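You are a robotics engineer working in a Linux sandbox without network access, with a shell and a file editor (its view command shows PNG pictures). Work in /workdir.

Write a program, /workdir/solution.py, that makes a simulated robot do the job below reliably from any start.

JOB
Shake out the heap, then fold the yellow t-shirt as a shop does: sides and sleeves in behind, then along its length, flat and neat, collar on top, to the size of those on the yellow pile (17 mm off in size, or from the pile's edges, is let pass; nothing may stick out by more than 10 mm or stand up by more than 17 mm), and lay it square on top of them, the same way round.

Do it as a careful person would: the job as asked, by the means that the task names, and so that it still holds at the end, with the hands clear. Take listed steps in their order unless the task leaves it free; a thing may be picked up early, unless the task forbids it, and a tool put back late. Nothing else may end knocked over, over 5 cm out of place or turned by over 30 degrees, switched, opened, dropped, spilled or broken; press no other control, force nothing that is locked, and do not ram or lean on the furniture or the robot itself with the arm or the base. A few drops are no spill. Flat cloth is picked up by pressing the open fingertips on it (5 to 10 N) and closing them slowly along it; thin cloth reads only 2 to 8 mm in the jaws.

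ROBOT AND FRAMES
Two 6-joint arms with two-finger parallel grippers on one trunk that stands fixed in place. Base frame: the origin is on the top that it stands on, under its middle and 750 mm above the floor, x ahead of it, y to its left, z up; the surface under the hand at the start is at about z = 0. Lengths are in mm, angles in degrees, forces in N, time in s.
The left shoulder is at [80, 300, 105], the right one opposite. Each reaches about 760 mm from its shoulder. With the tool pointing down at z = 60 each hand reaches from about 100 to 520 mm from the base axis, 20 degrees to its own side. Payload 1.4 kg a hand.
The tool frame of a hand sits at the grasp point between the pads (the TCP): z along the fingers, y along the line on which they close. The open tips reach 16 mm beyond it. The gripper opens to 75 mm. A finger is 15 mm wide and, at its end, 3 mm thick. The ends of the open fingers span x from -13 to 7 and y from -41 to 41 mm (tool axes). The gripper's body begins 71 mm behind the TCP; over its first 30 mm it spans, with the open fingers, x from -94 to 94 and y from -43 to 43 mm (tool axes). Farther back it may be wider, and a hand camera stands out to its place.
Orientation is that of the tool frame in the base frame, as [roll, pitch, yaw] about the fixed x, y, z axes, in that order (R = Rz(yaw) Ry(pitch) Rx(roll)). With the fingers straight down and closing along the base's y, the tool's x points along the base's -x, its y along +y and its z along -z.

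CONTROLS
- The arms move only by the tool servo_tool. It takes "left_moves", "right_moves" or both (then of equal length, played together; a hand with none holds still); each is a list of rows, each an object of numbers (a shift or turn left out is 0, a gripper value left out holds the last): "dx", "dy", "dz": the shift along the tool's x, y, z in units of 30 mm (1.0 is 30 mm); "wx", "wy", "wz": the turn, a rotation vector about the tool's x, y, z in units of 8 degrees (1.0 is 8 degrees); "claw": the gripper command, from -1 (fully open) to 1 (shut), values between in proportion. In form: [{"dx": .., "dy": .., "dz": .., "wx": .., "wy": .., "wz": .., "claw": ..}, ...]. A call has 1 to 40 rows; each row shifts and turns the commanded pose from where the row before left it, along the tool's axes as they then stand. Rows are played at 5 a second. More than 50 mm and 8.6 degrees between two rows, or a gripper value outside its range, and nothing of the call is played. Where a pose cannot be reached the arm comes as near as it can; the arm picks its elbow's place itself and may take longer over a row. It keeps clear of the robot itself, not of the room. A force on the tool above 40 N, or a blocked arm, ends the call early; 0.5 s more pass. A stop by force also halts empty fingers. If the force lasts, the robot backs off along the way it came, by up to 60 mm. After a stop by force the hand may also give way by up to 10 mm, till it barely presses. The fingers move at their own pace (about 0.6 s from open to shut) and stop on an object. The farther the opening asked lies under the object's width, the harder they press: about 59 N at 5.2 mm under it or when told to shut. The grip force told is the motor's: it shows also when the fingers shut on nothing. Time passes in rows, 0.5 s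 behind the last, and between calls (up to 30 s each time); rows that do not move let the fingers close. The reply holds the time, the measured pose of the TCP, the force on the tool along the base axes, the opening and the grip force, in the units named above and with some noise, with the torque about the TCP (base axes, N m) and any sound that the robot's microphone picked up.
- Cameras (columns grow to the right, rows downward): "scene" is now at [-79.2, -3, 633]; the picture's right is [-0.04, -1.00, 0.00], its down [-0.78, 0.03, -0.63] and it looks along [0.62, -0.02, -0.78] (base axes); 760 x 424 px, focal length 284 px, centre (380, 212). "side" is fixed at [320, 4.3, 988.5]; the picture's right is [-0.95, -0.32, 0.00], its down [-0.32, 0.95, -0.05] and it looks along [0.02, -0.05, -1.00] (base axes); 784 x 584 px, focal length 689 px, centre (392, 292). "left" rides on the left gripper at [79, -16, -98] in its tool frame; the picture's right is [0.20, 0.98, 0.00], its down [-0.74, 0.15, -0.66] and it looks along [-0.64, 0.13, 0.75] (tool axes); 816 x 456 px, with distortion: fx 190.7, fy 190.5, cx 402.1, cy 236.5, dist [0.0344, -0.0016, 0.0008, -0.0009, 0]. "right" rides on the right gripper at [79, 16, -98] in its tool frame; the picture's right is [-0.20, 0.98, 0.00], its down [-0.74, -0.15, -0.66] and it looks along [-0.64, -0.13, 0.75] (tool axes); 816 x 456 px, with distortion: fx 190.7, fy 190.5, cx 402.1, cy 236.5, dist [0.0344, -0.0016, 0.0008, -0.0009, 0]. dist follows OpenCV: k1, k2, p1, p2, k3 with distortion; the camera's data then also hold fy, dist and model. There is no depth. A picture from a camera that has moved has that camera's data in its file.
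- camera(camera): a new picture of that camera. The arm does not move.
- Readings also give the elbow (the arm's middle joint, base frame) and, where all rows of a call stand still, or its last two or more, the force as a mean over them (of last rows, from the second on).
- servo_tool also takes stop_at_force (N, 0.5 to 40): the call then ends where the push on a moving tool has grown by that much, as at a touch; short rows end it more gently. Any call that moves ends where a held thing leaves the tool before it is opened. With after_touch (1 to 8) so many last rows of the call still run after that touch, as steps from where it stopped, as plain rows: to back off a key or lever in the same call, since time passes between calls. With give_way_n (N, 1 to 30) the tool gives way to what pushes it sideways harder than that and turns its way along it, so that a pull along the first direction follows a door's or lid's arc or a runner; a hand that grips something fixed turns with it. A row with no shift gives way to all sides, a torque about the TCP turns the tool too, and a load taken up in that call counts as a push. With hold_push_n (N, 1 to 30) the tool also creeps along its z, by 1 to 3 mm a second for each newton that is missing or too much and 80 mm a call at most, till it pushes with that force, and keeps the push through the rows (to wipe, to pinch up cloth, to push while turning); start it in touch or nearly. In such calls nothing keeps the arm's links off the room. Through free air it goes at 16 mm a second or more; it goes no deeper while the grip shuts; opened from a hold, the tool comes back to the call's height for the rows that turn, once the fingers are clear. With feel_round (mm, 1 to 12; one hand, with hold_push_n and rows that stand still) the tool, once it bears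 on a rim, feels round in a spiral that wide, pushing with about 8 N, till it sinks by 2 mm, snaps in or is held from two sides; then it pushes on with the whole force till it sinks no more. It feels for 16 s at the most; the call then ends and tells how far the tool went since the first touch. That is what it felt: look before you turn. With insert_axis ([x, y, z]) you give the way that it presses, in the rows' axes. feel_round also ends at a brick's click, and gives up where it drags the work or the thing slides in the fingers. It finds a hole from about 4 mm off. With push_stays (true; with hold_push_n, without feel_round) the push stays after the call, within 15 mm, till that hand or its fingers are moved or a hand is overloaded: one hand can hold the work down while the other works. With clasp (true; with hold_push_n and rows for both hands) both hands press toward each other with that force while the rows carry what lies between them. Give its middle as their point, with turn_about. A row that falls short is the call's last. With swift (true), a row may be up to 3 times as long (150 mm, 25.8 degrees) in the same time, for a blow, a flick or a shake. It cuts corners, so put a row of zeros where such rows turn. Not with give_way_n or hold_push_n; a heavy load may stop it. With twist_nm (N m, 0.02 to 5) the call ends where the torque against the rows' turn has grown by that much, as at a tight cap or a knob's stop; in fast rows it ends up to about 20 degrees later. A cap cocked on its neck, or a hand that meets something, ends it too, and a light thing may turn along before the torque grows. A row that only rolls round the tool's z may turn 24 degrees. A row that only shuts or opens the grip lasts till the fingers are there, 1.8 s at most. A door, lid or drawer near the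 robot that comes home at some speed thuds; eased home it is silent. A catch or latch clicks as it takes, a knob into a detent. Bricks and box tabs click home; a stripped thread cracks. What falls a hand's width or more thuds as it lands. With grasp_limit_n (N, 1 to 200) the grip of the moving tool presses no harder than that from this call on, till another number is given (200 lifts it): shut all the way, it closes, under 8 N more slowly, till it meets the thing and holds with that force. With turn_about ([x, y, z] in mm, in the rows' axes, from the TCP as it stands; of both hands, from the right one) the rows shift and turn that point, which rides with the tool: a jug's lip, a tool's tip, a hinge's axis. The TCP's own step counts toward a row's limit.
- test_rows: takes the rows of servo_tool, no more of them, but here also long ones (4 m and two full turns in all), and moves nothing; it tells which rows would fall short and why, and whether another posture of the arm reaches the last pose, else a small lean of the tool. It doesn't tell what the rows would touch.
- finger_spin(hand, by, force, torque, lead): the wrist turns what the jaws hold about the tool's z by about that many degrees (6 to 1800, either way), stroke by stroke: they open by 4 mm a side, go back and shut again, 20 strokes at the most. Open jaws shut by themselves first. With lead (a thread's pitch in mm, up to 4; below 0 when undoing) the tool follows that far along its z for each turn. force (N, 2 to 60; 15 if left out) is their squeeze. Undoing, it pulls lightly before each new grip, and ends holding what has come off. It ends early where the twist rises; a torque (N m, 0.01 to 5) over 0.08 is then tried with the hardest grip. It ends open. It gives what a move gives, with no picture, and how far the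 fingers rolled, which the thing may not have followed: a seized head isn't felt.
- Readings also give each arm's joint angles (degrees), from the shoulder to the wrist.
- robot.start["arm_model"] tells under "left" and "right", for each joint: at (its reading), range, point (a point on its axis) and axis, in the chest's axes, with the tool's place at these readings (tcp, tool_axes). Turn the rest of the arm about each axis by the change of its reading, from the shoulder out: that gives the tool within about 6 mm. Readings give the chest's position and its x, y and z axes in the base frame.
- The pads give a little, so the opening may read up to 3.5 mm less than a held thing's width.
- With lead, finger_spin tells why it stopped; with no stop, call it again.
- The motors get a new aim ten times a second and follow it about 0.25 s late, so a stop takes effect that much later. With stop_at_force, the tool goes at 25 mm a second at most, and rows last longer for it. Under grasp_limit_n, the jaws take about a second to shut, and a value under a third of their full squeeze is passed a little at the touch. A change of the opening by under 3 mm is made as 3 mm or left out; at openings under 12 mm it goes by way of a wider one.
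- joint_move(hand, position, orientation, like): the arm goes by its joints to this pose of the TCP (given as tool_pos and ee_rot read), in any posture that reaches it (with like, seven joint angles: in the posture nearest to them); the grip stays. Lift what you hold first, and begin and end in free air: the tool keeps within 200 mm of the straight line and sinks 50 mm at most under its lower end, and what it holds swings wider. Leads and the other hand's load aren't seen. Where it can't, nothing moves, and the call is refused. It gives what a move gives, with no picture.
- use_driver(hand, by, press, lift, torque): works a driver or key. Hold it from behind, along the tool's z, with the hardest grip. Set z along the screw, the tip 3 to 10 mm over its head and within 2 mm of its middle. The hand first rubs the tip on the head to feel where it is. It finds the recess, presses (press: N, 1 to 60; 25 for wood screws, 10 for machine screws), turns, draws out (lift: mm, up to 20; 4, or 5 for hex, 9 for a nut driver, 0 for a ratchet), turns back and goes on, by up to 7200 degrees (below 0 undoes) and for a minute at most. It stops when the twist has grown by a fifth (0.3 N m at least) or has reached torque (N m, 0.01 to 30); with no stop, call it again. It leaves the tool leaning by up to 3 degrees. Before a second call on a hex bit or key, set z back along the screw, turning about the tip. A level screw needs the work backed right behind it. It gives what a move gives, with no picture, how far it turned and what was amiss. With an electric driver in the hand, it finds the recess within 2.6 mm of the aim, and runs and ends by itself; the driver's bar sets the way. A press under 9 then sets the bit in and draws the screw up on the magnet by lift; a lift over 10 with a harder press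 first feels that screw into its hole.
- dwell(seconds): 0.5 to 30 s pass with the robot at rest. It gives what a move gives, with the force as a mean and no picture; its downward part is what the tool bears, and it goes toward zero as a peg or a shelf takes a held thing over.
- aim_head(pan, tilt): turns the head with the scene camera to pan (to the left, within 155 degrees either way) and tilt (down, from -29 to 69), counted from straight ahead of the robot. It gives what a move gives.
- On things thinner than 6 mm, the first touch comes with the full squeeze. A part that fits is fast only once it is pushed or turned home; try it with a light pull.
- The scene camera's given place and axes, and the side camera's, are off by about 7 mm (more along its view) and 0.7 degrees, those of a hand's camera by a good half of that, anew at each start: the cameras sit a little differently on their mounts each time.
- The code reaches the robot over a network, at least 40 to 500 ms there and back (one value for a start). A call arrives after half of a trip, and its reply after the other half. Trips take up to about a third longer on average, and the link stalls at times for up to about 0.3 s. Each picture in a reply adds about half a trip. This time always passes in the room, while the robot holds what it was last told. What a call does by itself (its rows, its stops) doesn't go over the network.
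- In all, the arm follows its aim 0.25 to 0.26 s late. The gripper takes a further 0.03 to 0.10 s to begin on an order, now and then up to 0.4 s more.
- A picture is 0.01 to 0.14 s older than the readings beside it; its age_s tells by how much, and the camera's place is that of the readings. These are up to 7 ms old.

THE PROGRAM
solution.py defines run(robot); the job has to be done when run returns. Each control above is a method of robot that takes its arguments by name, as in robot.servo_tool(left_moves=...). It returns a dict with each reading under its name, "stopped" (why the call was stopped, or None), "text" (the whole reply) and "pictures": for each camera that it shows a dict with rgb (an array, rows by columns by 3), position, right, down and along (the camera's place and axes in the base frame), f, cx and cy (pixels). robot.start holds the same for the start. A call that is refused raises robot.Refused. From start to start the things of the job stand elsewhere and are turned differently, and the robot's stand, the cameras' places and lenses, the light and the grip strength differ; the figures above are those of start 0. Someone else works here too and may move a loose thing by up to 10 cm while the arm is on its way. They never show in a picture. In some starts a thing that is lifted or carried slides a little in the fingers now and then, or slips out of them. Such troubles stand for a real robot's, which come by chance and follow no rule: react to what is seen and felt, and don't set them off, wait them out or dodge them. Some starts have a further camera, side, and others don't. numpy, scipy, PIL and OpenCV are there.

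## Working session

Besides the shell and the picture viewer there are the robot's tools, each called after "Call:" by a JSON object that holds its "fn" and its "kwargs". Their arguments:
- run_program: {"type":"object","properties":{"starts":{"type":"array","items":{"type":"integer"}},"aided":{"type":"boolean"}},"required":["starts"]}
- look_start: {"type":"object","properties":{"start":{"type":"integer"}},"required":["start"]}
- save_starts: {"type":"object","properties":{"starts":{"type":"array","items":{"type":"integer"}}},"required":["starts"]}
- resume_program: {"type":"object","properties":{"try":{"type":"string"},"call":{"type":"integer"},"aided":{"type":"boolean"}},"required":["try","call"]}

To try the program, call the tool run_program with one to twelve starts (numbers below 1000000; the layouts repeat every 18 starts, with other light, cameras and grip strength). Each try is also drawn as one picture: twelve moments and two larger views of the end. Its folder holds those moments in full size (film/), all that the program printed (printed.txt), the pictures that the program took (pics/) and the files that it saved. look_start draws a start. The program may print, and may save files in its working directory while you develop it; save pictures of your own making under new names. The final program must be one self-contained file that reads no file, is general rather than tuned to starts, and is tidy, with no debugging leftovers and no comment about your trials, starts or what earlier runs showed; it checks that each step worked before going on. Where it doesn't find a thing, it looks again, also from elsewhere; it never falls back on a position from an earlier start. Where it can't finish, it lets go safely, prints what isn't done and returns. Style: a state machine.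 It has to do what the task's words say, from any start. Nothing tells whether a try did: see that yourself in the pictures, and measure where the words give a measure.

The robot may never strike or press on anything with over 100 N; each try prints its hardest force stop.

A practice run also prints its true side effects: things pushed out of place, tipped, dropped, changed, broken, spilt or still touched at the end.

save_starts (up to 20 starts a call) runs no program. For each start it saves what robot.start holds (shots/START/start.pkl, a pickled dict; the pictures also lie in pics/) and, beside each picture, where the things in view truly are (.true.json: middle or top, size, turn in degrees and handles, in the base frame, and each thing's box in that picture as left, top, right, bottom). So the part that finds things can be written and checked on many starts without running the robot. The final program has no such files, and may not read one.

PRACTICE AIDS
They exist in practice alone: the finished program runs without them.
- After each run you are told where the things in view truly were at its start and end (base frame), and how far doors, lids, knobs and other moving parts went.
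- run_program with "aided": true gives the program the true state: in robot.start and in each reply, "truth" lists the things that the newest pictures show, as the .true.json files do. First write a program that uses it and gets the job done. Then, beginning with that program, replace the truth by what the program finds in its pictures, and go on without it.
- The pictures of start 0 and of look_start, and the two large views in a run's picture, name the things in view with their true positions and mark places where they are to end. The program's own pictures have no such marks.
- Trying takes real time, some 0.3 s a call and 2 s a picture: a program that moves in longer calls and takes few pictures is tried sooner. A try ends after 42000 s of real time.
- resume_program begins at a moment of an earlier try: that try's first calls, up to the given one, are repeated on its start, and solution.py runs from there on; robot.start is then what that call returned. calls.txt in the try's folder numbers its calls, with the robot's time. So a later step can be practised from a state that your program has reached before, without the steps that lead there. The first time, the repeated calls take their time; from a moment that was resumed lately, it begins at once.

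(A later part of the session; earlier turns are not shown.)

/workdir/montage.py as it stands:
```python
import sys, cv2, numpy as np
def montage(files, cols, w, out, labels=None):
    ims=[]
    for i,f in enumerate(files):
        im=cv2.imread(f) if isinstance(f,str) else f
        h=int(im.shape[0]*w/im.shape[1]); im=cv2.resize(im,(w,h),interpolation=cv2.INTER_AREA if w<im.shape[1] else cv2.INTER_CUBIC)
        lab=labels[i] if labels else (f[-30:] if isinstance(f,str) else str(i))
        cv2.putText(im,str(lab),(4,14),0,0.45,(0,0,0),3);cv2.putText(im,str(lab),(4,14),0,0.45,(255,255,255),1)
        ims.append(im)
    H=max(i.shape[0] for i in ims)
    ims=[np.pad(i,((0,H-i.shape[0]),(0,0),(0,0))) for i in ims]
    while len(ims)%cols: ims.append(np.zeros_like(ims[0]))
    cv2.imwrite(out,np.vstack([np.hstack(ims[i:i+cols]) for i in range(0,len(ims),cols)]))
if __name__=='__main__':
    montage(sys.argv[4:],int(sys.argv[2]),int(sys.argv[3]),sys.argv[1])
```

```bash
cd /workdir && sed -n '421,$p' src/e_job.py; cat devx.py; cat build.py; cat ed.py
```

```text
        self.take(self.fold_ends, EIGHT_LAYERS)
        shirt = self.shirt.moved(0, 0, 180)
        across = {hand: shirt.local(arms.tcp(hand)[:2] - self.offset[hand])[1] + 3 * SIDE[hand] for hand in HANDS}
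        log('=   across', I(list(across.values())))

        def holding(frame, u, z, pitch, pace=35):
            return Leg({hand: Goal(frame.point(u, across[hand], z) + at(self.offset[hand], self.level[hand]),
                                   pitched(frame, hand, self.lean, pitch)) for hand in HANDS}, pace=pace)

        lift = [holding(shirt, *step) for step in ((-80, 55, 30, 25), (-10, 165, 30), (15, 275, 45))]
        self.offset, self.level = self.on_pile
        arms.move(lift + [holding(self.pile, -half - 20, 275, 58, 28)])
        self.check_grip(HANDS)
        self.side()
        way_down = ((-half - 15, 245, 52, 18), (-half + 30, 220, 44, 25), (-half + 88, 180, 30, 30),
                    (-half + 148, 122, 16, 30), (half - 36, 82, 12, 15))
        arms.move([holding(self.pile, *step) for step in way_down])
        self.check_grip(HANDS)
        self.side()
        arms.move(self.smooth_off(self.pile.heading) + [self.rest()])
        return self.flatten_stack

    def flatten_stack(self):
        """Pats the shirt flat on the pile."""
        log('=   top', self.top())
        places = ((85, 0), (85, 55), (85, -55), (35, -45), (35, 45), (-15, 45), (-15, -45), (-65, -50), (-65, 50),
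                  (100, 55), (100, 0), (100, -55), (60, -45), (60, 45))
        self.pat("right", self.pile.place(places), self.pile.heading + 10, PILE_TOP + 11)
        log('=   top', self.top())
        self.arms.move([self.rest(["left"], high=True)])
        return self.check_stack

    def check_stack(self):
        """Seen from above, the shirt has to lie face up, with its edges over those of the pile."""
        bare = self.bare
        shape = lying(self.look_from_above(), bare.frame, (-170, 170), (-150, 150), (PILE_TOP + 12,), 1.5)
        self.arms.move([self.rest(high=True)])
        if shape.print_area < 0.6 * bare.shape.print_area:
            raise Spoilt("the shirt does not lie face up")
        half_length, half_width = (np.array([bare.length, bare.width]) + ROUNDED_EDGES) / 2
        over = [side * shape.edge(1, side, u, u + 50)[0] - half_width for side in (1, -1) for u in (-85, 45)]
        over += [shape.edge(0, 1, v, v + 50)[0] - half_length for v in (-75, 25)] + [-shape.extent(0)[0] - half_length]
        bulge = max(shape.bulge(1, 1, -75, 75), shape.bulge(1, -1, -75, 75), shape.bulge(0, 1, -60, 60))
        log('=   stacked', 'bare', I([bare.length, bare.width]), 'print', I(shape.marks.mean(0) - bare.shape.marks.mean(0)), 'over', I(over), 'bulge', I(bulge))
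        if max(over) > 14 or bulge > 10:
            raise Spoilt("the shirt does not lie square on the pile")
        self.steps_done = 4
        return self.return_tray

    def return_tray(self):
        """Slides the tray back to where it stood."""
        if self.home is not None:
            self.find_pile()
            if not self.pile.near(self.home, 25, 15):
                self.slide_tray(self.home)
                return self.return_tray
            self.home = None
        return None

    # Starting over

    def clear_pile(self):
        """Lifts the shirt away from the tray or off the pile, and lets it down on the table."""
        self.arms.move([self.rest(high=True)])
        try:
            place, heights = lying(self.look_at_shirt(), self.pile, (-400, 400), (-400, 500), (15.0,), 4.0, 9000).core(), (30.0, 6.0)
        except Trouble:
            place, heights = self.pile.origin, (PILE_TOP + 12, PILE_TOP + 2)
        hand = "left" if place[1] > -60 else "right"
        self.grab(hand, place, heights)
        self.arms.move([Leg({hand: self.arms.goal(hand, at(place, 300))})])
        self.let_go()
        return self.park_tray

    # Running

    def recover(self, state, trouble, failures):
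        """The state to go on from after a trouble."""
        print(f"{state.__name__}: {trouble}")
        shaking = state in (self.hang, self.stretch, self.trade, self.lay_lower_edge, self.turn_over, self.take_hem, self.spread)
        holding = self.holding_hands()
        if shaking and len(holding) == 1 and not isinstance(trouble, Spoilt):
            self.holder = holding[0]
            return self.untwist
        self.let_go()
        if shaking and not isinstance(trouble, Spoilt):
            return self.park_tray
        repeatable = state not in (self.fold_side, self.fold_length, self.stack) and not isinstance(trouble, Spoilt)
        if repeatable and failures % 3:
            return state
        if state in (self.survey, self.return_tray):
            return None
        self.steps_done, self.attempts = 0, self.attempts + 1
        if self.pile is None or self.attempts > MOST_ATTEMPTS or self.arms.reading["t"] > LAST_START:
            return self.return_tray
        on_tray = state in (self.park_tray, self.fetch_tray, self.sight_pile, self.stack, self.flatten_stack,
                            self.check_stack)
        return self.clear_pile if on_tray else self.park_tray

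    def run(self):
        state, troubles = self.survey, []
        while state is not None and len(troubles) < MOST_TROUBLES and self.arms.reading["t"] < TIME_LIMIT:
            try:
                state = self.step(state)
            except (Trouble, self.robot.Refused) as trouble:
                troubles.append(state)
                state = self.recover(state, trouble, troubles.count(state))
        if state is not None:
            self.let_go()
        undone = STEPS[self.steps_done:] + ("putting the tray back",) * (self.home is not None)
        print("not done: " + ", ".join(undone) if undone else "done: the shirt lies folded on the pile")

    def step(self, state):
        return state()
import json, time, os, builtins, glob, pickle, traceback
for _f in sorted(glob.glob('/workdir/src/[a-z]_*.py')): exec(compile(open(_f).read(),_f,'exec'))
np.set_printoptions(precision=1, suppress=True, linewidth=200)
def log(*a):
    with open('log.txt','a') as f: builtins.print(*a,file=f)
def variant(): return int(os.getcwd().split('start')[-1].split('_')[0])
def I(v): return np.round(v).astype(int).tolist()
class Spy:
    """logs every call of the robot"""
    def __init__(s,robot): s._r=robot; s.start=robot.start; s.Refused=robot.Refused; s.t0=time.time(); s.truth=robot.start.get('truth'); s.tag=''; s.arms=None; s.n=0; s.cpu=0; s.t=0
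    def thing(s,name):
        for t in s.truth or []:
            if t['name']==name: return t
    def shirt(s): return s.thing('yellow t-shirt')
    def __getattr__(s,name):
        f=getattr(s._r,name)
        def g(**k):
            cpu=time.process_time()-s.cpu; r=f(**k); s.n+=1; s.cpu=time.process_time(); s.t=r.get('t',s.t)
            if r.get('truth'): s.truth=r['truth']
            o=f" #{s.n} [{time.time()-s.t0:.0f}s t={r.get('t','')}] {'' if name=='servo_tool' else name} {k.get('camera','')}{s.tag} {r['stopped'] or ''}"; s.tag=''
            if name=='servo_tool':
                for h in HANDS:
                    if h+'_moves' in k:
                        p=np.array(r[h+'_tool_pos']); o+=f" | {h[0]}{len(k[h+'_moves'])} {I(p)}"+(f" e{I(p-s.arms.pos[h])} a{I(s.arms.att[h])}" if s.arms else '')+f" F{I(r[h+'_wrist_force'])} g{r[h+'_finger_gap']}/{r[h+'_grip_force']:.0f}"
                ex=[l for l in r['text'].split('\n') if not l.startswith(('stops so far','t:','left_','right_','chest','head pan','left joints allow','right joints allow'))]
                if ex: o+="\n   >> "+" / ".join(ex)[:400]
            t=s.shirt()
            if t and name=='camera' and k['camera'] in ('scene','side'): o+=f" {I(t['own_corners'])} n{I(t['neck'])} open {t['lies_open']} top {t['top_z']}"
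            log(o.replace(', ',',')); return r
        return g
def slot(n):
    """a distinct number for each of the runs started together"""
    for i in range(n):
        try:
            os.close(os.open(f'/workdir/slots/{i}',os.O_CREAT|os.O_EXCL)); return i
        except FileExistsError: pass
    return 0

class Stop(Exception): pass
SIDE_AFTER=('check_spread','fold_length','flatten','check_folded','check_stack')
class Dev(Job):
    """the job with logging; stops before a named state or after so many troubles"""
    stop_at=None; max_troubles=3; limit=330; unfold_limit=1e9
    def __init__(s,robot):
        r=Spy(robot); super().__init__(r); r.arms=s.arms; s.r=r; s.troubles=0
    def step(s,state):
        n=state.__name__; log(f'= {n} t={s.r.t} #{s.r.n}')
        if n in SIDE_AFTER: s.side()
        if n in ('check_folded','check_stack','fold_length','return_tray'): s.truths()
        if n==s.stop_at or s.r.t>s.limit or (s.r.t>s.unfold_limit and n in ('hang','trade','grab_heap')): raise Stop()
        return state()
    def truths(s):
        for t in s.r.truth or []:
            if 'yellow' in t['name'] or 'tray' in t['name']: log('    TRUTH',json.dumps({k:v for k,v in t.items() if k!='box'}))
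    def side(s):
        try: s.r.camera(camera='side')
        except s.r.Refused: pass
    def top(s):
        s.r.camera(camera='scene'); t=s.r.shirt(); return t and (t['top_z'],I(np.array(t['corners'])[:,2]))
    def peek(s,hands=False):
        s.side(); s.r.camera(camera='scene')
        if hands: s.r.camera(camera='left'); s.r.camera(camera='right')
    def recover(s,state,trouble,k):
        log('= TROUBLE',type(trouble).__name__,trouble,'| line',[f.name for f in traceback.extract_tb(trouble.__traceback__)][3:]); s.troubles+=1
        if s.troubles>=s.max_troubles: raise Stop()
        return super().recover(state,trouble,k)
    def look_at_hanging(s,hands):
        sh=super().look_at_hanging(hands); log(f'=   hang area {sh.area/1000:.0f}k print {sh.print_area:.0f} at {I(sh.marks.mean(0)) if len(sh.marks) else None} depths {I(sh.depths())} half {s.half_span:.0f} tilt/dep/w/over/mid {I([sh.tilt,sh.depth,sh.breadth,sh.overhang,sh.middle])}'); return sh
    def match(s,hand,view,scene,spot):
        d=super().match(hand,view,scene,spot); log(f'    match {hand} {I(spot.xy)} offset {I(s.offset[hand])} level {s.level[hand]:.0f} moved {d:.0f}'); return d
    def go(s,first=None):
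        if first: s.survey=getattr(s,first)
        try: s.run()
        except Stop: log('= STOP')
        except Exception: log('= CRASH',traceback.format_exc())
        log(f'= END t={s.r.t} real {time.time()-s.r.t0:.0f}')
def resumed(robot,pile=(337,-446,6)):
    j=Dev(robot); j.pile=Frame(pile[:2],pile[2]); j.pile_size=np.array([224,186.])
    j.edges=[(direction(a),o) for a,o in ((0,555),(90,425),(180,200),(-90,900))]; j.arms.walls=j.edges[1:3]
    return j
def guarded(f):
    def g(robot):
        try: f(robot)
        except Exception: log('= CRASH',traceback.format_exc())
    return g
def resumed_from(robot,run):
    """a Dev whose table edges and pile come from the pictures of an earlier run"""
    import sys; sys.path.insert(0,'/workdir')
    from vis import load
    j=Dev(robot); fs=sorted(glob.glob(f'/workdir/runs/{run}/pics/*_scene.png')); fs=[f for f in fs if '000_' not in f]
    it=iter(fs[:3]); j.look=lambda *a:View(load(next(it))); j.survey(); del j.look
    n=sum(l.startswith('= park_tray') for l in open(f'/workdir/runs/{run}/log.txt'))
    for k,f in enumerate(fs[3:3+min(n,2)]):
        v=View(load(f)); g=pile_guess(v); found=Folded(v,g,(PILE_TOP-6,RIM_TOP)); j.pile=found.frame; j.pile_size=np.array([found.length+4,found.width])
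        if k==0 and n>1: j.home=j.pile
    log('edges',[(round(bearing(e[0])),e[1]) for e in j.edges],'pile',I(j.pile.origin),round(j.pile.heading),j.pile_size)
    return j
class Exp(Dev):
    """tries kinds of shakes on the stretched shirt"""
    turn=0
    def swift(s,offs,hands=HANDS):
        a=s.arms; tops={h:a.pos[h].copy() for h in hands}
        a.play({h:[a.row_to(h,tops[h]+np.array(o(SIDE[h]) if callable(o) else o,float),a.att[h],0.) for o in offs] for h in hands},swift=True); s.check_grip(hands)
    def kinds(s):
        Z=(0,0,0); inn=min(s.half_span-75,120)
        return dict(vert=[(0,0,-145),Z]*4,
            fore=[(-40,0,-60),(105,0,-60)]*3+[Z],
            snap=[lambda sd:(0,-sd*inn,-70),Z]*3,
            whirlA=[(100,0,-70),(30,0,-140),(-40,0,-70),(30,0,0)]*3+[Z],
            whirlB=[(-40,0,-70),(30,0,-140),(100,0,-70),(30,0,0)]*3+[Z],
            alt=[lambda sd:(0,-sd*30,-70-sd*70),lambda sd:(0,-sd*30,-70+sd*70)]*3+[Z])
    def stretch(s):
        nxt=super().stretch(); ks=list(s.kinds().items()); s.turn+=1; k0=(variant()+s.turn)%6
        for name,offs in (ks[k0:]+ks[:k0])[::1 if variant()%2 else -1]:
            d=s.drape
            if d.depth>175+3.5*abs(d.tilt) and 225<d.breadth<335 and d.overhang<45: break
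            log('= exp',name); s.swift(offs); s.drape=s.look_at_hanging(HANDS)
        return nxt
    def take_lowest(s,hands,keep):
        s.look_at_hanging(hands); log('= exp one-vert'); s.swift([(0,0,-145),(0,0,0)]*3,hands)
        s.look_at_hanging(hands); log('= exp one-side'); s.swift([(0,70,0),(0,-70,0)]*3+[(0,0,0)]*3,hands)
        return super().take_lowest(hands,keep)
"""builds the self-contained program: build.py [target]"""
import glob,re,sys
src=''.join(open(f).read() for f in sorted(glob.glob('/workdir/src/[a-z]_*.py')))
src=''.join(l for l in src.splitlines(True) if not re.match(r"\s*(log\(|self\.side\(\))",l))
src=src.replace('state = self.step(state)','state = state()')
src=src[:src.index('\n    def step(self, state):')]+'\n\ndef run(robot):\n    Job(robot).run()\n'
compile(src,'solution.py','exec')
open(sys.argv[1] if len(sys.argv)>1 else '/workdir/solution.py','w').write(src)
print(len(src.splitlines()),'lines; longest',max(map(len,src.splitlines())))
import re
def sub(f,a,b,n=1):
    s=open(f).read(); assert s.count(a)>=1,(f,a); 
    if n==1: assert s.count(a)==1,(f,a,s.count(a))
    open(f,'w').write(s.replace(a,b))
def between(f,a,b,new):
    s=open(f).read(); i=s.index(a); k=s.index(b,i+1); open(f,'w').write(s[:i]+new+s[k:])
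A,B,C,D,E_=('src/a_arm.py','src/b_motion.py','src/c_vision.py','src/d_skills.py','src/e_job.py')
```

```bash
cd /workdir && sed -n 1,85p src/d_skills.py; cat dry5.py; cat fake.py; cat truth.py; cat /tmp/neck.py; cat ov.py
```

```text
# ------------------------------------------------------------------ skills

HOVER, RIM_LEAN, ASLANT = 30.0, 16.0, 10.0
# The least openings that fingers read when they are shut on cloth.
ONE_LAYER, TWO_LAYERS, FOUR_LAYERS, EIGHT_LAYERS = 0.1, 1.0, 2.3, 4.4
CAMERA = np.array([79.0, -16.0, -98.0])


class Spot:
    """A place to pinch, as the head's camera sees it, with the hand's attitude and opening.

    The outline round the focus, which lies between the heights, guides the hand. A hand that scoops does not press:
    it skims the table as it shuts, and moves by so much."""

    def __init__(self, xy, att, gap, heights=(4.0,), floor=2.0, focus=None, scoop=None):
        self.xy, self.att, self.gap, self.heights, self.scoop = xy, att, gap, heights, scoop
        self.focus = xy if focus is None else focus
        x, y, z = tool_frame(att[:2], att[2])[2]
        self.touch = floor + 7 * abs(x) + (gap / 2 + 3) * abs(y) - TIP * z


def facing(frame, hand, twist, forward, inward=0.0):
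    """A hand's attitude in a frame: turned toward the other hand, its fingertips swung forward and inward."""
    return np.append(turn2(frame.heading) @ [forward, -SIDE[hand] * inward], frame.heading - SIDE[hand] * twist)


def pitched(frame, hand, inward, pitch):
    """The attitude of a hand that holds an edge which runs across a frame: leaned inward, then pitched about that edge.

    Both hands also lean toward the tray's side, which gives the left one reach and lifts the right one's camera."""
    att = facing(frame, hand, 90, 0, inward + SIDE[hand] * ASLANT)
    return attitude_of(rotation(-pitch * at(direction(frame.heading + 90), 0.0)) @ tool_frame(att[:2], att[2]))


class Skills:
    """Looking, pinching, shaking, laying down and sliding the tray."""

    def __init__(self, robot):
        self.robot, self.arms = robot, Arms(robot)
        self.head = None
        self.edges = []
        self.pile = self.pile_size = self.home = None
        # What a hand's readings have to be more than the true place, sideways and upward.
        self.offset, self.level = {hand: np.zeros(2) for hand in HANDS}, {hand: 0.0 for hand in HANDS}

    # Looking

    def picture(self, camera):
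        picture, arms = self.robot.camera(camera=camera)["pictures"][camera], self.arms
        return HandView(picture, arms.tcp(camera), arms.frame(camera), arms.opening(camera)) if camera in HANDS else View(picture)

    def look(self, pan, tilt):
        if self.head != (round(pan), tilt):
            self.head = (round(pan), tilt)
            self.arms.reading = self.robot.aim_head(pan=self.head[0], tilt=tilt)
        return self.picture("scene")

    def look_at_shirt(self, tilt=57, aside=0):
        view = self.look(aside, tilt)
        corners = self.pile.box(*self.pile_size / 2 + 12)
        view.ignore(np.concatenate([raised(corners, 0.0), raised(corners, PILE_TOP)]))
        return view

    def look_at_hanging(self, hands):
        middle = np.mean([self.arms.tcp(hand) for hand in hands], 0)
        return hanging(self.look_at_shirt(45), Frame(middle), (-240.0, 240.0), middle[2])

    def match(self, hand, view, scene, spot):
        """Matches the cloth round a spot in the hand's picture to the head's, and keeps the offset between them."""
        step, reach = 1.5, 24
        wide = raster(*[(-(40 + reach) * step, (40.5 + reach) * step)] * 2, step)
        near, shifts = wide[reach:-reach, reach:-reach], wide[40:-40, 40:-40]
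        weight, seen, expected = np.exp(-(near ** 2).sum(-1) / (2 * 33.0 ** 2)), 1.0, 1.0
        for z in spot.heights:
            points = raised(spot.focus + self.offset[hand] + near, z + self.level[hand])
            weight *= view.covers(points)
            seen = np.minimum(seen, view.plainness(points))
            expected = np.minimum(expected, scene.plainness(raised(spot.focus + wide, z)))
        seen = seen * weight / max(weight.sum(), 1.0)
        score = cv2.matchTemplate(expected.astype(np.float32), seen.astype(np.float32), cv2.TM_CCORR)
        best = np.unravel_index(np.argmax(score - 0.05 * (shifts ** 2).sum(-1) / 20.0 ** 2), score.shape)
        if score[best] < 0.6 or abs(shifts[best]).max() > (reach - 1) * step:
            raise Trouble("the cloth is no longer where it was seen")
exec(open('/workdir/dry4.py').read().split("if __name__=='__main__':\n for")[0])
g=globals(); realFolded=Folded
EDGES={'plain':((0,555),(90,425),(180,190),(-90,900)),'slant':((-45,895),(45,398),(135,428),(-135,350))}
def J(kind):
    j=job(); prep(j); j.pile_size=np.array([227,187.]); g['table_edges']=lambda v:[(direction(a),o) for a,o in EDGES[kind]]; j.survey(); j.top=lambda:0; return j
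for kind in sys.argv[1:] or EDGES:
    j=J(kind); B=j.bench; print('=====',kind,I(B.origin),B.heading)
    for half,tilt,dep in ((240,0,215),(225,4,260),(150,0,420),(165,30,390),(165,-30,330),(220,0,340),(220,20,400),(190,-24,300)):
        j=J(kind); j.arms.move([j.abreast(400,half,490)]); j.half_span=half; j.drape=D(tilt=tilt,middle=-2*tilt,depth=dep)
        show(f'lay {half} {tilt} {dep}',j,j.lay_lower_edge)
    for holder in HANDS:
      for L in (200,320,520):
        j=J(kind); j.holder=holder; j.holds_end=True; j.arms.move([Leg({holder:Goal(np.array([300,50*SIDE[holder],30.]),attitude(-40*SIDE[holder]),0.)},free=True)])
        j.look_at_hanging=lambda h:D(t=(0,550-L)); j.take=lambda f:tip_take(j,*((-20,-60) if kind=='slant' and j.holder=='left' else (20,30)))(f); show(f'hang {holder} {L}',j,j.hang)
        if L>400:
            j.tauten=lambda *a:j.arms.move([j.abreast(400,230,490)]) or 230; show('  stretch',j,j.stretch); show('  trade',j,j.trade)
    for name in ('turn_over','spread'):
        j=J(kind); j.arms.gap=dict(left=0.,right=0.); j.arms.move([j.along_hem(BASE,420,146,490,82)]); j.half_span=146; show(name,j,getattr(j,name))
    for fr in (Frame((330,-110),66),Frame((330,0),0),B.moved(122,0)):
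        j=J(kind); sp=j.spots(fr,{h:(0,SIDE[h]*142,-90*SIDE[h]) for h in HANDS},34.)
        j.take=lambda f:j.pinch(sp,None); j.half_span=142; j.look_at_hanging=lambda h:D(depths=lambda:[0],print_depth=lambda:None)
        show(f'take {I(fr.origin)} {fr.heading} {[I(s.att) for s in sp.values()]}',j,j.take_hem)
    def take(f,*a):
        sp=f(None); j.pinch(sp,None); return sp
    for reach in (180,220):
        j=J(kind); j.shirt=B.moved(130,0); j.sides_open=list(HANDS); j.take=take
        g['lying']=lambda *a:D(border=lambda ax,sg,*k:np.array([[u,sg*reach] for u in range(240,340,5)],float),edge=lambda ax,sg,lo,hi:[(158 if lo<100 else 110)*sg])
        show(f'side {reach}',j,j.fold_side); show('side',j,j.fold_side)
    for hx,hy,off,e in ((120,12,((3,-20),(0,-10)),80),(135,0,((0,0),(0,0)),78),(125,-10,((-12,-8),(-10,12)),80),(135,0,((5,10),(5,-10)),82)):
        j=J(kind); j.shirt=B.moved(hx,hy,1); j.offset={h:np.array(o,float) for h,o in zip(HANDS,off)}
        g['Spread']=lambda sc,f,h:D(frame=f,length=430,half=88,shape=D(edge=lambda ax,sg,*k:[e*sg if ax else 0]))
        j.take=take; j.shoulder_corner=lambda h,f,g:np.array([358,92*SIDE[h]])
        show(f'len {off}',j,j.fold_length)
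    for o in ((372,0,188),(405,-10,175)):
        j=J(kind); j.shirt=B.moved(*o); g['Folded']=lambda sc,f,h:D(frame=f); show('flatten',j,j.flatten)
        j.pile=B.moved(*PARKED); j.sight_rim=lambda:(j.arms.move([Leg(j.rim_goal(j.pile,150,10,22.)),Leg(j.rim_goal(j.pile,70,6))]),j.pile)[1]
        j.arms.move([j.rest(high=True)]); show('slide',j,lambda:j.slide_tray(B.moved(B.local(BESIDE)[0],-225,1)))
        j.find_pile=lambda:(D(light=0,sample=lambda *a:np.ones((175,164))),None); j.picture=lambda c:D(light=0,sample=lambda *a:np.zeros((175,164)))
        j.arms.move([j.rest(high=True)]); realShape=Shape; g['Shape']=lambda *a:D(tip=lambda w,d:np.array([5,-55*np.sign(w[1])])); show('sight',j,j.sight_pile); g['Shape']=realShape
        g['lying']=lambda *a:D(edge=lambda ax,sg,*k:[88*sg if ax else -108]); j.take=take
        show('stack',j,j.stack); show('pats',j,j.flatten_stack); show('above',j,lambda:(j.look_from_above(),j.arms.move([j.rest(high=True)])))
"""dry run of solution.py: kinematics only"""
import sys,numpy as np
from scipy.spatial.transform import Rotation as R_
class Fake:
    class Refused(Exception): pass
    def __init__(s,l=(232,203,85),r=(230,-202,85),gap=4,truth=None):
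        s.p={'left':np.array(l,float),'right':np.array(r,float)}; s.R={h:R_.from_euler('xyz',[180,0,180],degrees=True).as_matrix() for h in s.p}; s.g={h:gap for h in s.p}; s.t=0; s.truth=truth; s.start=s.rd()
    def rd(s):
        d=dict(t=round(s.t,1),stopped=None,text='',pictures={},truth=s.truth)
        for h in s.p: d.update({h+'_tool_pos':s.p[h].tolist(),h+'_ee_rot':R_.from_matrix(s.R[h]).as_euler('xyz',degrees=True).tolist(),h+'_finger_gap':round(s.g[h],1),h+'_grip_force':0,h+'_wrist_force':[0,0,0]})
        return d
    def servo_tool(s,**k):
        for h in s.p:
            for row in k.get(h+'_moves',[]):
                d=np.array([row[x] for x in('dx','dy','dz')])*30; w=np.array([row[x] for x in('wx','wy','wz')])*8
                m=3 if k.get('swift') else 1
                assert np.linalg.norm(d)<=50*m and np.linalg.norm(w)<=8.6*m,(d,w)
                s.p[h]=s.p[h]+s.R[h]@d; s.R[h]=s.R[h]@R_.from_rotvec(w,degrees=True).as_matrix(); s.g[h]=max(4,(1-row['claw'])*37.5)
        s.t+=0.5+0.2*max(len(k.get(h+'_moves',[])) for h in s.p); return s.rd()
    def __getattr__(s,n): return lambda **k: s.rd()
if __name__=='__main__':
    import os; os.makedirs('/tmp/f_start0',exist_ok=True); os.chdir('/tmp/f_start0'); open('log.txt','w')
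    ns={}; exec(open('/workdir/solution.py').read(),ns)
    try: ns['run'](Fake(*eval(sys.argv[1]) if len(sys.argv)>1 else ()))
    finally: print(open('log.txt').read())
"""truth.py RUN: the stacked shirt in the true pile's frame"""
import sys,glob,json,numpy as np
for d in sorted(glob.glob(f'runs/{sys.argv[1]}_start*')):
    L=open(d+'/log.txt').read().split('\n')
    for i,l in enumerate(L):
        if not l.startswith('= check_stack'): continue
        T=[json.loads(x.split('TRUTH ')[1]) for x in L[i:i+7] if 'TRUTH' in x]
        if len(T)<2: continue
        s=T[0]; p=max([t for t in T if t['name'].startswith('folded')],key=lambda t:t['centre'][2]); a=np.radians(p['yaw']-90); R=np.array([[np.cos(a),-np.sin(a)],[np.sin(a),np.cos(a)]])
        f=lambda P:np.round((np.array(P)[...,:2]-p['centre'][:2])@R).astype(int).tolist()
        print(d[-3:],'corners',f(s['corners']),'hem',f(s['own_corners'][:2]),'neck',f(s['neck']),'mid',f(s['centre']),'top',s['top_z'],'|',[x[12:] for x in L[i:i+14] if 'stacked' in x])
import sys,glob,json,re,numpy as np
for run in sys.argv[1:]:
  for d in sorted(glob.glob(f'runs/{run}_start*')):
    L=open(d+'/log.txt').read().split('\n')
    for i,l in enumerate(L):
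        if not l.startswith('= check_stack'): continue
        T=[json.loads(x.split('TRUTH ')[1]) for x in L[i:i+7] if 'TRUTH' in x]
        if len(T)<2: continue
        s=T[0]; p=max([t for t in T if t['name'].startswith('folded')],key=lambda t:t['centre'][2]); a=np.radians(p['yaw']-90); R=np.array([[np.cos(a),-np.sin(a)],[np.sin(a),np.cos(a)]])
        f=lambda P:np.round((np.array(P)[...,:2]-p['centre'][:2])@R).astype(int).tolist()
        j=max(k for k in range(i) if L[k].startswith('= stack t'))
        j0=max(k for k in range(i) if L[k].startswith('= sight_pile t'))
        print(d[-3:],'far',f(s['corners'])[2:], [x[4:] for x in L[j0:i] if x.startswith('=   f')])
        k=[k for k in range(j,i) if 'across' in L[k]][0]
        for x in L[k:i+2]:
            m=re.search(r' n(\[.*?\])',x)
            if m: print('     neck',f(eval(m[1])),eval(m[1])[2],end='')
            m=re.findall(r'\| ([lr])\d+ (\[.*?\]) e(\[.*?\]).*? g([\d.]+)',x)
            if len(m)==2 and eval(m[0][1])[2]<120: print('   hands',[(h,f(eval(q)),eval(q)[2],e,g) for h,q,e,g in m],end='')
        print()
import sys,glob,re
for d in sorted(glob.glob(f'runs/{sys.argv[1]}_start*'),key=lambda d:int(d.split('start')[-1])):
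    n=d.split('start')[-1]
    if len(sys.argv)>2 and n not in sys.argv[2].split(','): continue
    o=['']
    for l in open(d+'/log.txt'):
        if not l.startswith('='): continue
        l=l[1:].strip()
        if l.startswith('hang area'):
            m=re.search(r'print (\d+).*half (\d+) tilt/dep/w/over/mid (.*)',l); t=eval(m[3])
            if o[-1].startswith(('hang','trade')): o[-1]+="(L%d)"%max(eval(re.search(r"depths (.*?])",l)[1]))
            else: o[-1]+=f'(h{m[2]} t{t[0]} d{t[1]} w{t[2]} o{t[3]}'+(' P' if int(m[1])>2000 else '')+')'
        elif l.startswith('TROUBLE'): o.append('!!'+l.split(' ',2)[2].split('|')[0].strip()[:28]+'!!')
        elif l.startswith('retry'): o.append('r:'+l.split()[2][:7])
        elif re.match(r'\w+ t=',l):
            s=l.split()[0]
            if s in ('choose_regrip','survey'): continue
            o.append(s+('@'+l.split('t=')[1].split('.')[0] if s in('grab_heap','spread','fold_side','take_hem','END','stack') else ''))
        else: o.append(l[:200])
    print(n,' '.join(o)); print()
```

```bash
cd /workdir && cat /tmp/cs.py; cat pics.py; cat vis.py; ls runs | tail -15; grep -v "^ #\|^   >>" runs/065_start200/log.txt | cut -c1-260 | tail -60
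```

```text
import sys; sys.path.insert(0,'/workdir')
from pics import *
import json
for _f in sorted(glob.glob('/workdir/src/[a-c]_*.py')): exec(open(_f).read())
ims=[];lab=[]
for d in dirs(sys.argv[1]):
    n=d.split('start')[-1]
    if len(sys.argv)>2 and n not in sys.argv[2].split(','): continue
    A=listing(d); f=lambda st,c:[e[3] for e in A if e[0]==st and e[2]==c]
    if not f('check_stack','right'): continue
    L=open(d+'/log.txt').read().split('\n'); i=[k for k,l in enumerate(L) if l.startswith('= check_stack')][0]
    T=[json.loads(x.split('TRUTH ')[1]) for x in L[i:i+7] if 'TRUTH' in x]
    s=T[0]; p=max([t for t in T if t['name'].startswith('folded')],key=lambda t:t['centre'][2]); tp=Frame(p['centre'],p['yaw']-90)
    lo=min([t for t in T if t['name'].startswith('folded')],key=lambda t:t['centre'][2]); lo=Frame(lo['centre'],lo['yaw']-90)
    vb=View(load(f('sight_pile','right')[0])); vs=View(load(f('check_stack','right')[0]))
    bare=Folded(vb,tp,(PILE_TOP-13,)); fr=bare.frame
    g=raster((-150,150),(-130,130),0.6)[::-1,::-1]
    px=lambda uv:(int((130-uv[1])/.6),int((150-uv[0])/.6))
    print(n,'camera at',np.round(fr.local(vs.position)),round(vs.position[2]),'moved',np.round(vs.position-vb.position,1),'turn',np.round(rotation_vector(vs.axes.T@vb.axes),2),'lower',np.round(tp.local(lo.origin)),lo.heading-tp.heading,'bare-true',np.round(tp.local(fr.origin)),round(fr.heading-tp.heading,1))
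    for v,z in ((vb,PILE_TOP-13),(vs,PILE_TOP+12)):
        P=raised(fr.place(g),z); im=np.clip(np.stack([v.sample(v.picture['rgb'][...,k],P) for k in (2,1,0)],-1)*1.25,0,255).astype(np.uint8).copy()
        c,_=cv2.findContours(v.shows(v.cloth,P).astype(np.uint8),cv2.RETR_EXTERNAL,cv2.CHAIN_APPROX_NONE); cv2.drawContours(im,c,-1,(0,255,0),1)
        cv2.rectangle(im,px((114.5,94.5)),px((-114.5,-94.5)),(255,255,255),1)
        if v is vs:
            for q in list(tp.local(np.array(s['corners'])))+[tp.local(np.array(s['neck']))]: cv2.circle(im,px(q),4,(255,0,255),-1)
        ims.append(im); lab.append(n)
montage(ims,4,433,'v/a.png',lab)
"""pictures of a run by state: usage pics.py RUN STATE CAMERA which(last/first/all) [starts] [max]"""
import sys,glob,re,cv2,numpy as np
from montage import montage
from vis import load,top
def listing(d):
    """(state, visit, camera, file, log line) for every picture"""
    txt=open(d+'/log.txt').read()
    files={c:sorted(glob.glob(d+f'/pics/*_{c}.png')) for c in ('scene','side','left','right')}
    files={c:f[max(len(f)-txt.count('] camera '+c),0):] for c,f in files.items()}
    out=[]; state=None; visit=0
    for l in open(d+'/log.txt'):
        m=re.match(r'= (\w+) t=',l)
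        if m: state=m[1]; visit+=1
        m=re.search(r'\] camera (\w+)',l)
        if m and files[m[1]]: out.append((state,visit,m[1],files[m[1]].pop(0),l))
    return out
def dirs(run): return sorted(glob.glob(f'runs/{run}_*'),key=lambda s:int(s.split('start')[-1].split('_')[0]))
import numpy as np, cv2, json, glob
def load(f):
    p=json.load(open(f[:-4]+'.json')); p={k:(np.array(v) if isinstance(v,list) else v) for k,v in p.items()}
    p['rgb']=cv2.imread(f)[:,:,::-1].copy(); return p
def project(p,P):
    d=np.asarray(P,float)-p['position']; z=d@p['along']; z=np.where(z>1,z,np.nan)
    x=d@p['right']/z; y=d@p['down']/z
    if 'dist' in p:
        k1,k2,p1,p2,k3=p['dist']; r2=x*x+y*y; s=1+k1*r2+k2*r2*r2
        s=np.where(r2<9,s,np.nan)
        x,y=x*s+2*p1*x*y+p2*(r2+2*x*x), y*s+p1*(r2+2*y*y)+2*p2*x*y
    return np.stack([p['cx']+p['f']*x,p['cy']+p.get('fy',p['f'])*y],-1)
def top(p,x=(0,600),y=(-400,400),z=0,s=1.0,grid=True,marks=()):
    X,Y=np.meshgrid(np.arange(x[1],x[0],-s),np.arange(y[1],y[0],-s),indexing='ij')
    uv=np.nan_to_num(project(p,np.stack([X,Y,np.full_like(X,z,dtype=float)],-1)),nan=-100).astype(np.float32)
    im=cv2.remap(p['rgb'][:,:,::-1],uv[...,0],uv[...,1],cv2.INTER_CUBIC)
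    if grid:
        for gx in range(int(np.ceil(x[0]/100))*100,x[1]+1,100):
            for gy in range(int(np.ceil(y[0]/100))*100,y[1]+1,100):
                cv2.drawMarker(im,(int((y[1]-gy)/s),int((x[1]-gx)/s)),(255,255,255) if gy else (255,255,0),0,7)
    for m in marks: cv2.circle(im,(int((y[1]-m[1])/s),int((x[1]-m[0])/s)),3,(255,0,255),-1)
    return im
064_start193
064_start194
064_start196
065_start197
065_start198
065_start199
065_start200
065_start201
065_start202
065_start203
065_start208
065_start209
065_start210
065_start212
065_start213
= fold_side t=198.2 #86
    match left [434, 200] offset [6, 8] level -0 moved 13
    match right [150, 139] offset [4, 6] level 0 moved 9
    match left [434, 200] offset [6, 8] level -3 moved 0
    match right [150, 139] offset [3, 8] level 6 moved 2
=   side left excess 4 [98, 98, 98, 98, 98, 102]
= fold_side t=222.1 #95
    match right [425, -149] offset [2, 4] level 6 moved 3
    match left [151, -156] offset [6, 16] level -3 moved 9
    match right [425, -149] offset [2, 6] level 0 moved 2
    match left [151, -156] offset [4, 15] level 0 moved 2
=   side right excess 0 [92, 94, 94, 96, 94, 98]
= fold_length t=239.6 #104
    TRUTH {"name": "yellow t-shirt", "centre": [356.0, 2.0, 7.0], "corners": [[123.0, 75.0, 13.0], [128.0, -77.0, 6.0], [519.0, -96.0, -1.0], [538.0, 104.0, 0.0]], "top_z": 39.0, "own_corners": [[138.0, -21.0, 25.0], [136.0, 19.0, 21.0], [487.0, -1.0, 13.0], [
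    TRUTH {"name": "folded yellow t-shirt", "centre": [308.0, -399.0, 35.0], "size": [189.0, 229.0, 21.0], "yaw": 72.0, "tilt": 0, "foot_top_z": [25.0, 46.0]}
    TRUTH {"name": "folded yellow t-shirt", "centre": [310.0, -394.0, 14.0], "size": [189.0, 229.0, 21.0], "yaw": 70.0, "tilt": 0, "foot_top_z": [2.0, 26.0]}
    TRUTH {"name": "stock tray", "centre": [309.0, -396.0, 11.0], "size": [230.0, 280.0, 22.0], "yaw": 71.0, "tilt": 0, "foot_top_z": [0.0, 22.0]}
=   strip [408, 87, 3] [120, -10] [[80, -80], [87, -88], [92, -92], [93, -97]]
    match left [126, 51] offset [14, 18] level 0 moved 9
    match right [134, -69] offset [-8, 16] level 0 moved 14
    match left [126, 51] offset [12, 10] level -5 moved 8
    match right [134, -69] offset [-6, 14] level 2 moved 3
=   corners [[352, 91], [357, -108]] across [61, -57]
=   corners [[351, 90], [357, -113]] across [61, -57]
= flatten t=274.0 #123
= check_folded t=292.4 #129
    TRUTH {"name": "yellow t-shirt", "centre": [381.0, -4.0, 11.0], "corners": [[284.0, 91.0, 10.0], [288.0, -97.0, 16.0], [463.0, -106.0, 7.0], [490.0, 83.0, 13.0]], "top_z": 32.0, "own_corners": [[484.0, -8.0, 5.0], [489.0, 26.0, 2.0], [410.0, -10.0, 9.0], [
    TRUTH {"name": "folded yellow t-shirt", "centre": [308.0, -399.0, 35.0], "size": [189.0, 229.0, 21.0], "yaw": 72.0, "tilt": 0, "foot_top_z": [25.0, 46.0]}
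    TRUTH {"name": "folded yellow t-shirt", "centre": [310.0, -394.0, 14.0], "size": [189.0, 229.0, 21.0], "yaw": 70.0, "tilt": 0, "foot_top_z": [2.0, 26.0]}
    TRUTH {"name": "stock tray", "centre": [309.0, -396.0, 11.0], "size": [230.0, 280.0, 22.0], "yaw": 71.0, "tilt": 0, "foot_top_z": [0.0, 22.0]}
=   bundle [208, 196, 183] [384, -7] misfit [-18, 15] bulge 6
= fetch_tray t=292.4 #131
= fetch_tray t=310.7 #141
= sight_pile t=314.6 #144
=   felt right [7, -2] -6 seen [9, -52]
=   felt left [11, 9] -7 seen [2, 36]
= stack t=347.4 #160
=   fold end [-105, 76]
=   fold end [-105, -73]
    match left [279, 59] offset [12, 14] level -5 moved 3
    match right [292, -90] offset [-4, 12] level 1 moved 2
    match left [279, 59] offset [14, 12] level -7 moved 2
    match right [292, -90] offset [-3, 15] level -3 moved 3
=   across [79, -76]
= flatten_stack t=379.8 #173
=   top (78.0, [50, 61, 61, 66])
=   top (73.0, [51, 62, 56, 66])
= check_stack t=407.6 #181
    TRUTH {"name": "yellow t-shirt", "centre": [409.0, -236.0, 56.0], "corners": [[301.0, -134.0, 51.0], [314.0, -339.0, 62.0], [507.0, -328.0, 56.0], [502.0, -138.0, 66.0]], "top_z": 73.0, "own_corners": [[318.0, -293.0, 53.0], [327.0, -179.0, 54.0], [374.0, 
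    TRUTH {"name": "folded yellow t-shirt", "centre": [396.0, -233.0, 35.0], "size": [189.0, 229.0, 21.0], "yaw": 92.0, "tilt": 0, "foot_top_z": [25.0, 46.0]}
    TRUTH {"name": "folded yellow t-shirt", "centre": [393.0, -228.0, 14.0], "size": [189.0, 229.0, 21.0], "yaw": 90.0, "tilt": 0, "foot_top_z": [2.0, 26.0]}
    TRUTH {"name": "stock tray", "centre": [395.0, -227.0, 11.0], "size": [230.0, 280.0, 22.0], "yaw": 91.0, "tilt": 0, "foot_top_z": [0.0, 22.0]}
=   stacked bare [221, 179] print [-10, 7] over [11, 3, 19, 8, 5, 4, -3] bulge 3
= TROUBLE Spoilt the shirt does not lie square on the pile | line []
= clear_pile t=419.3 #187
= park_tray t=451.5 #197
= park_tray t=469.2 #207
= grab_heap t=473.0 #210
= STOP
= END t=473.0 real 4689
```

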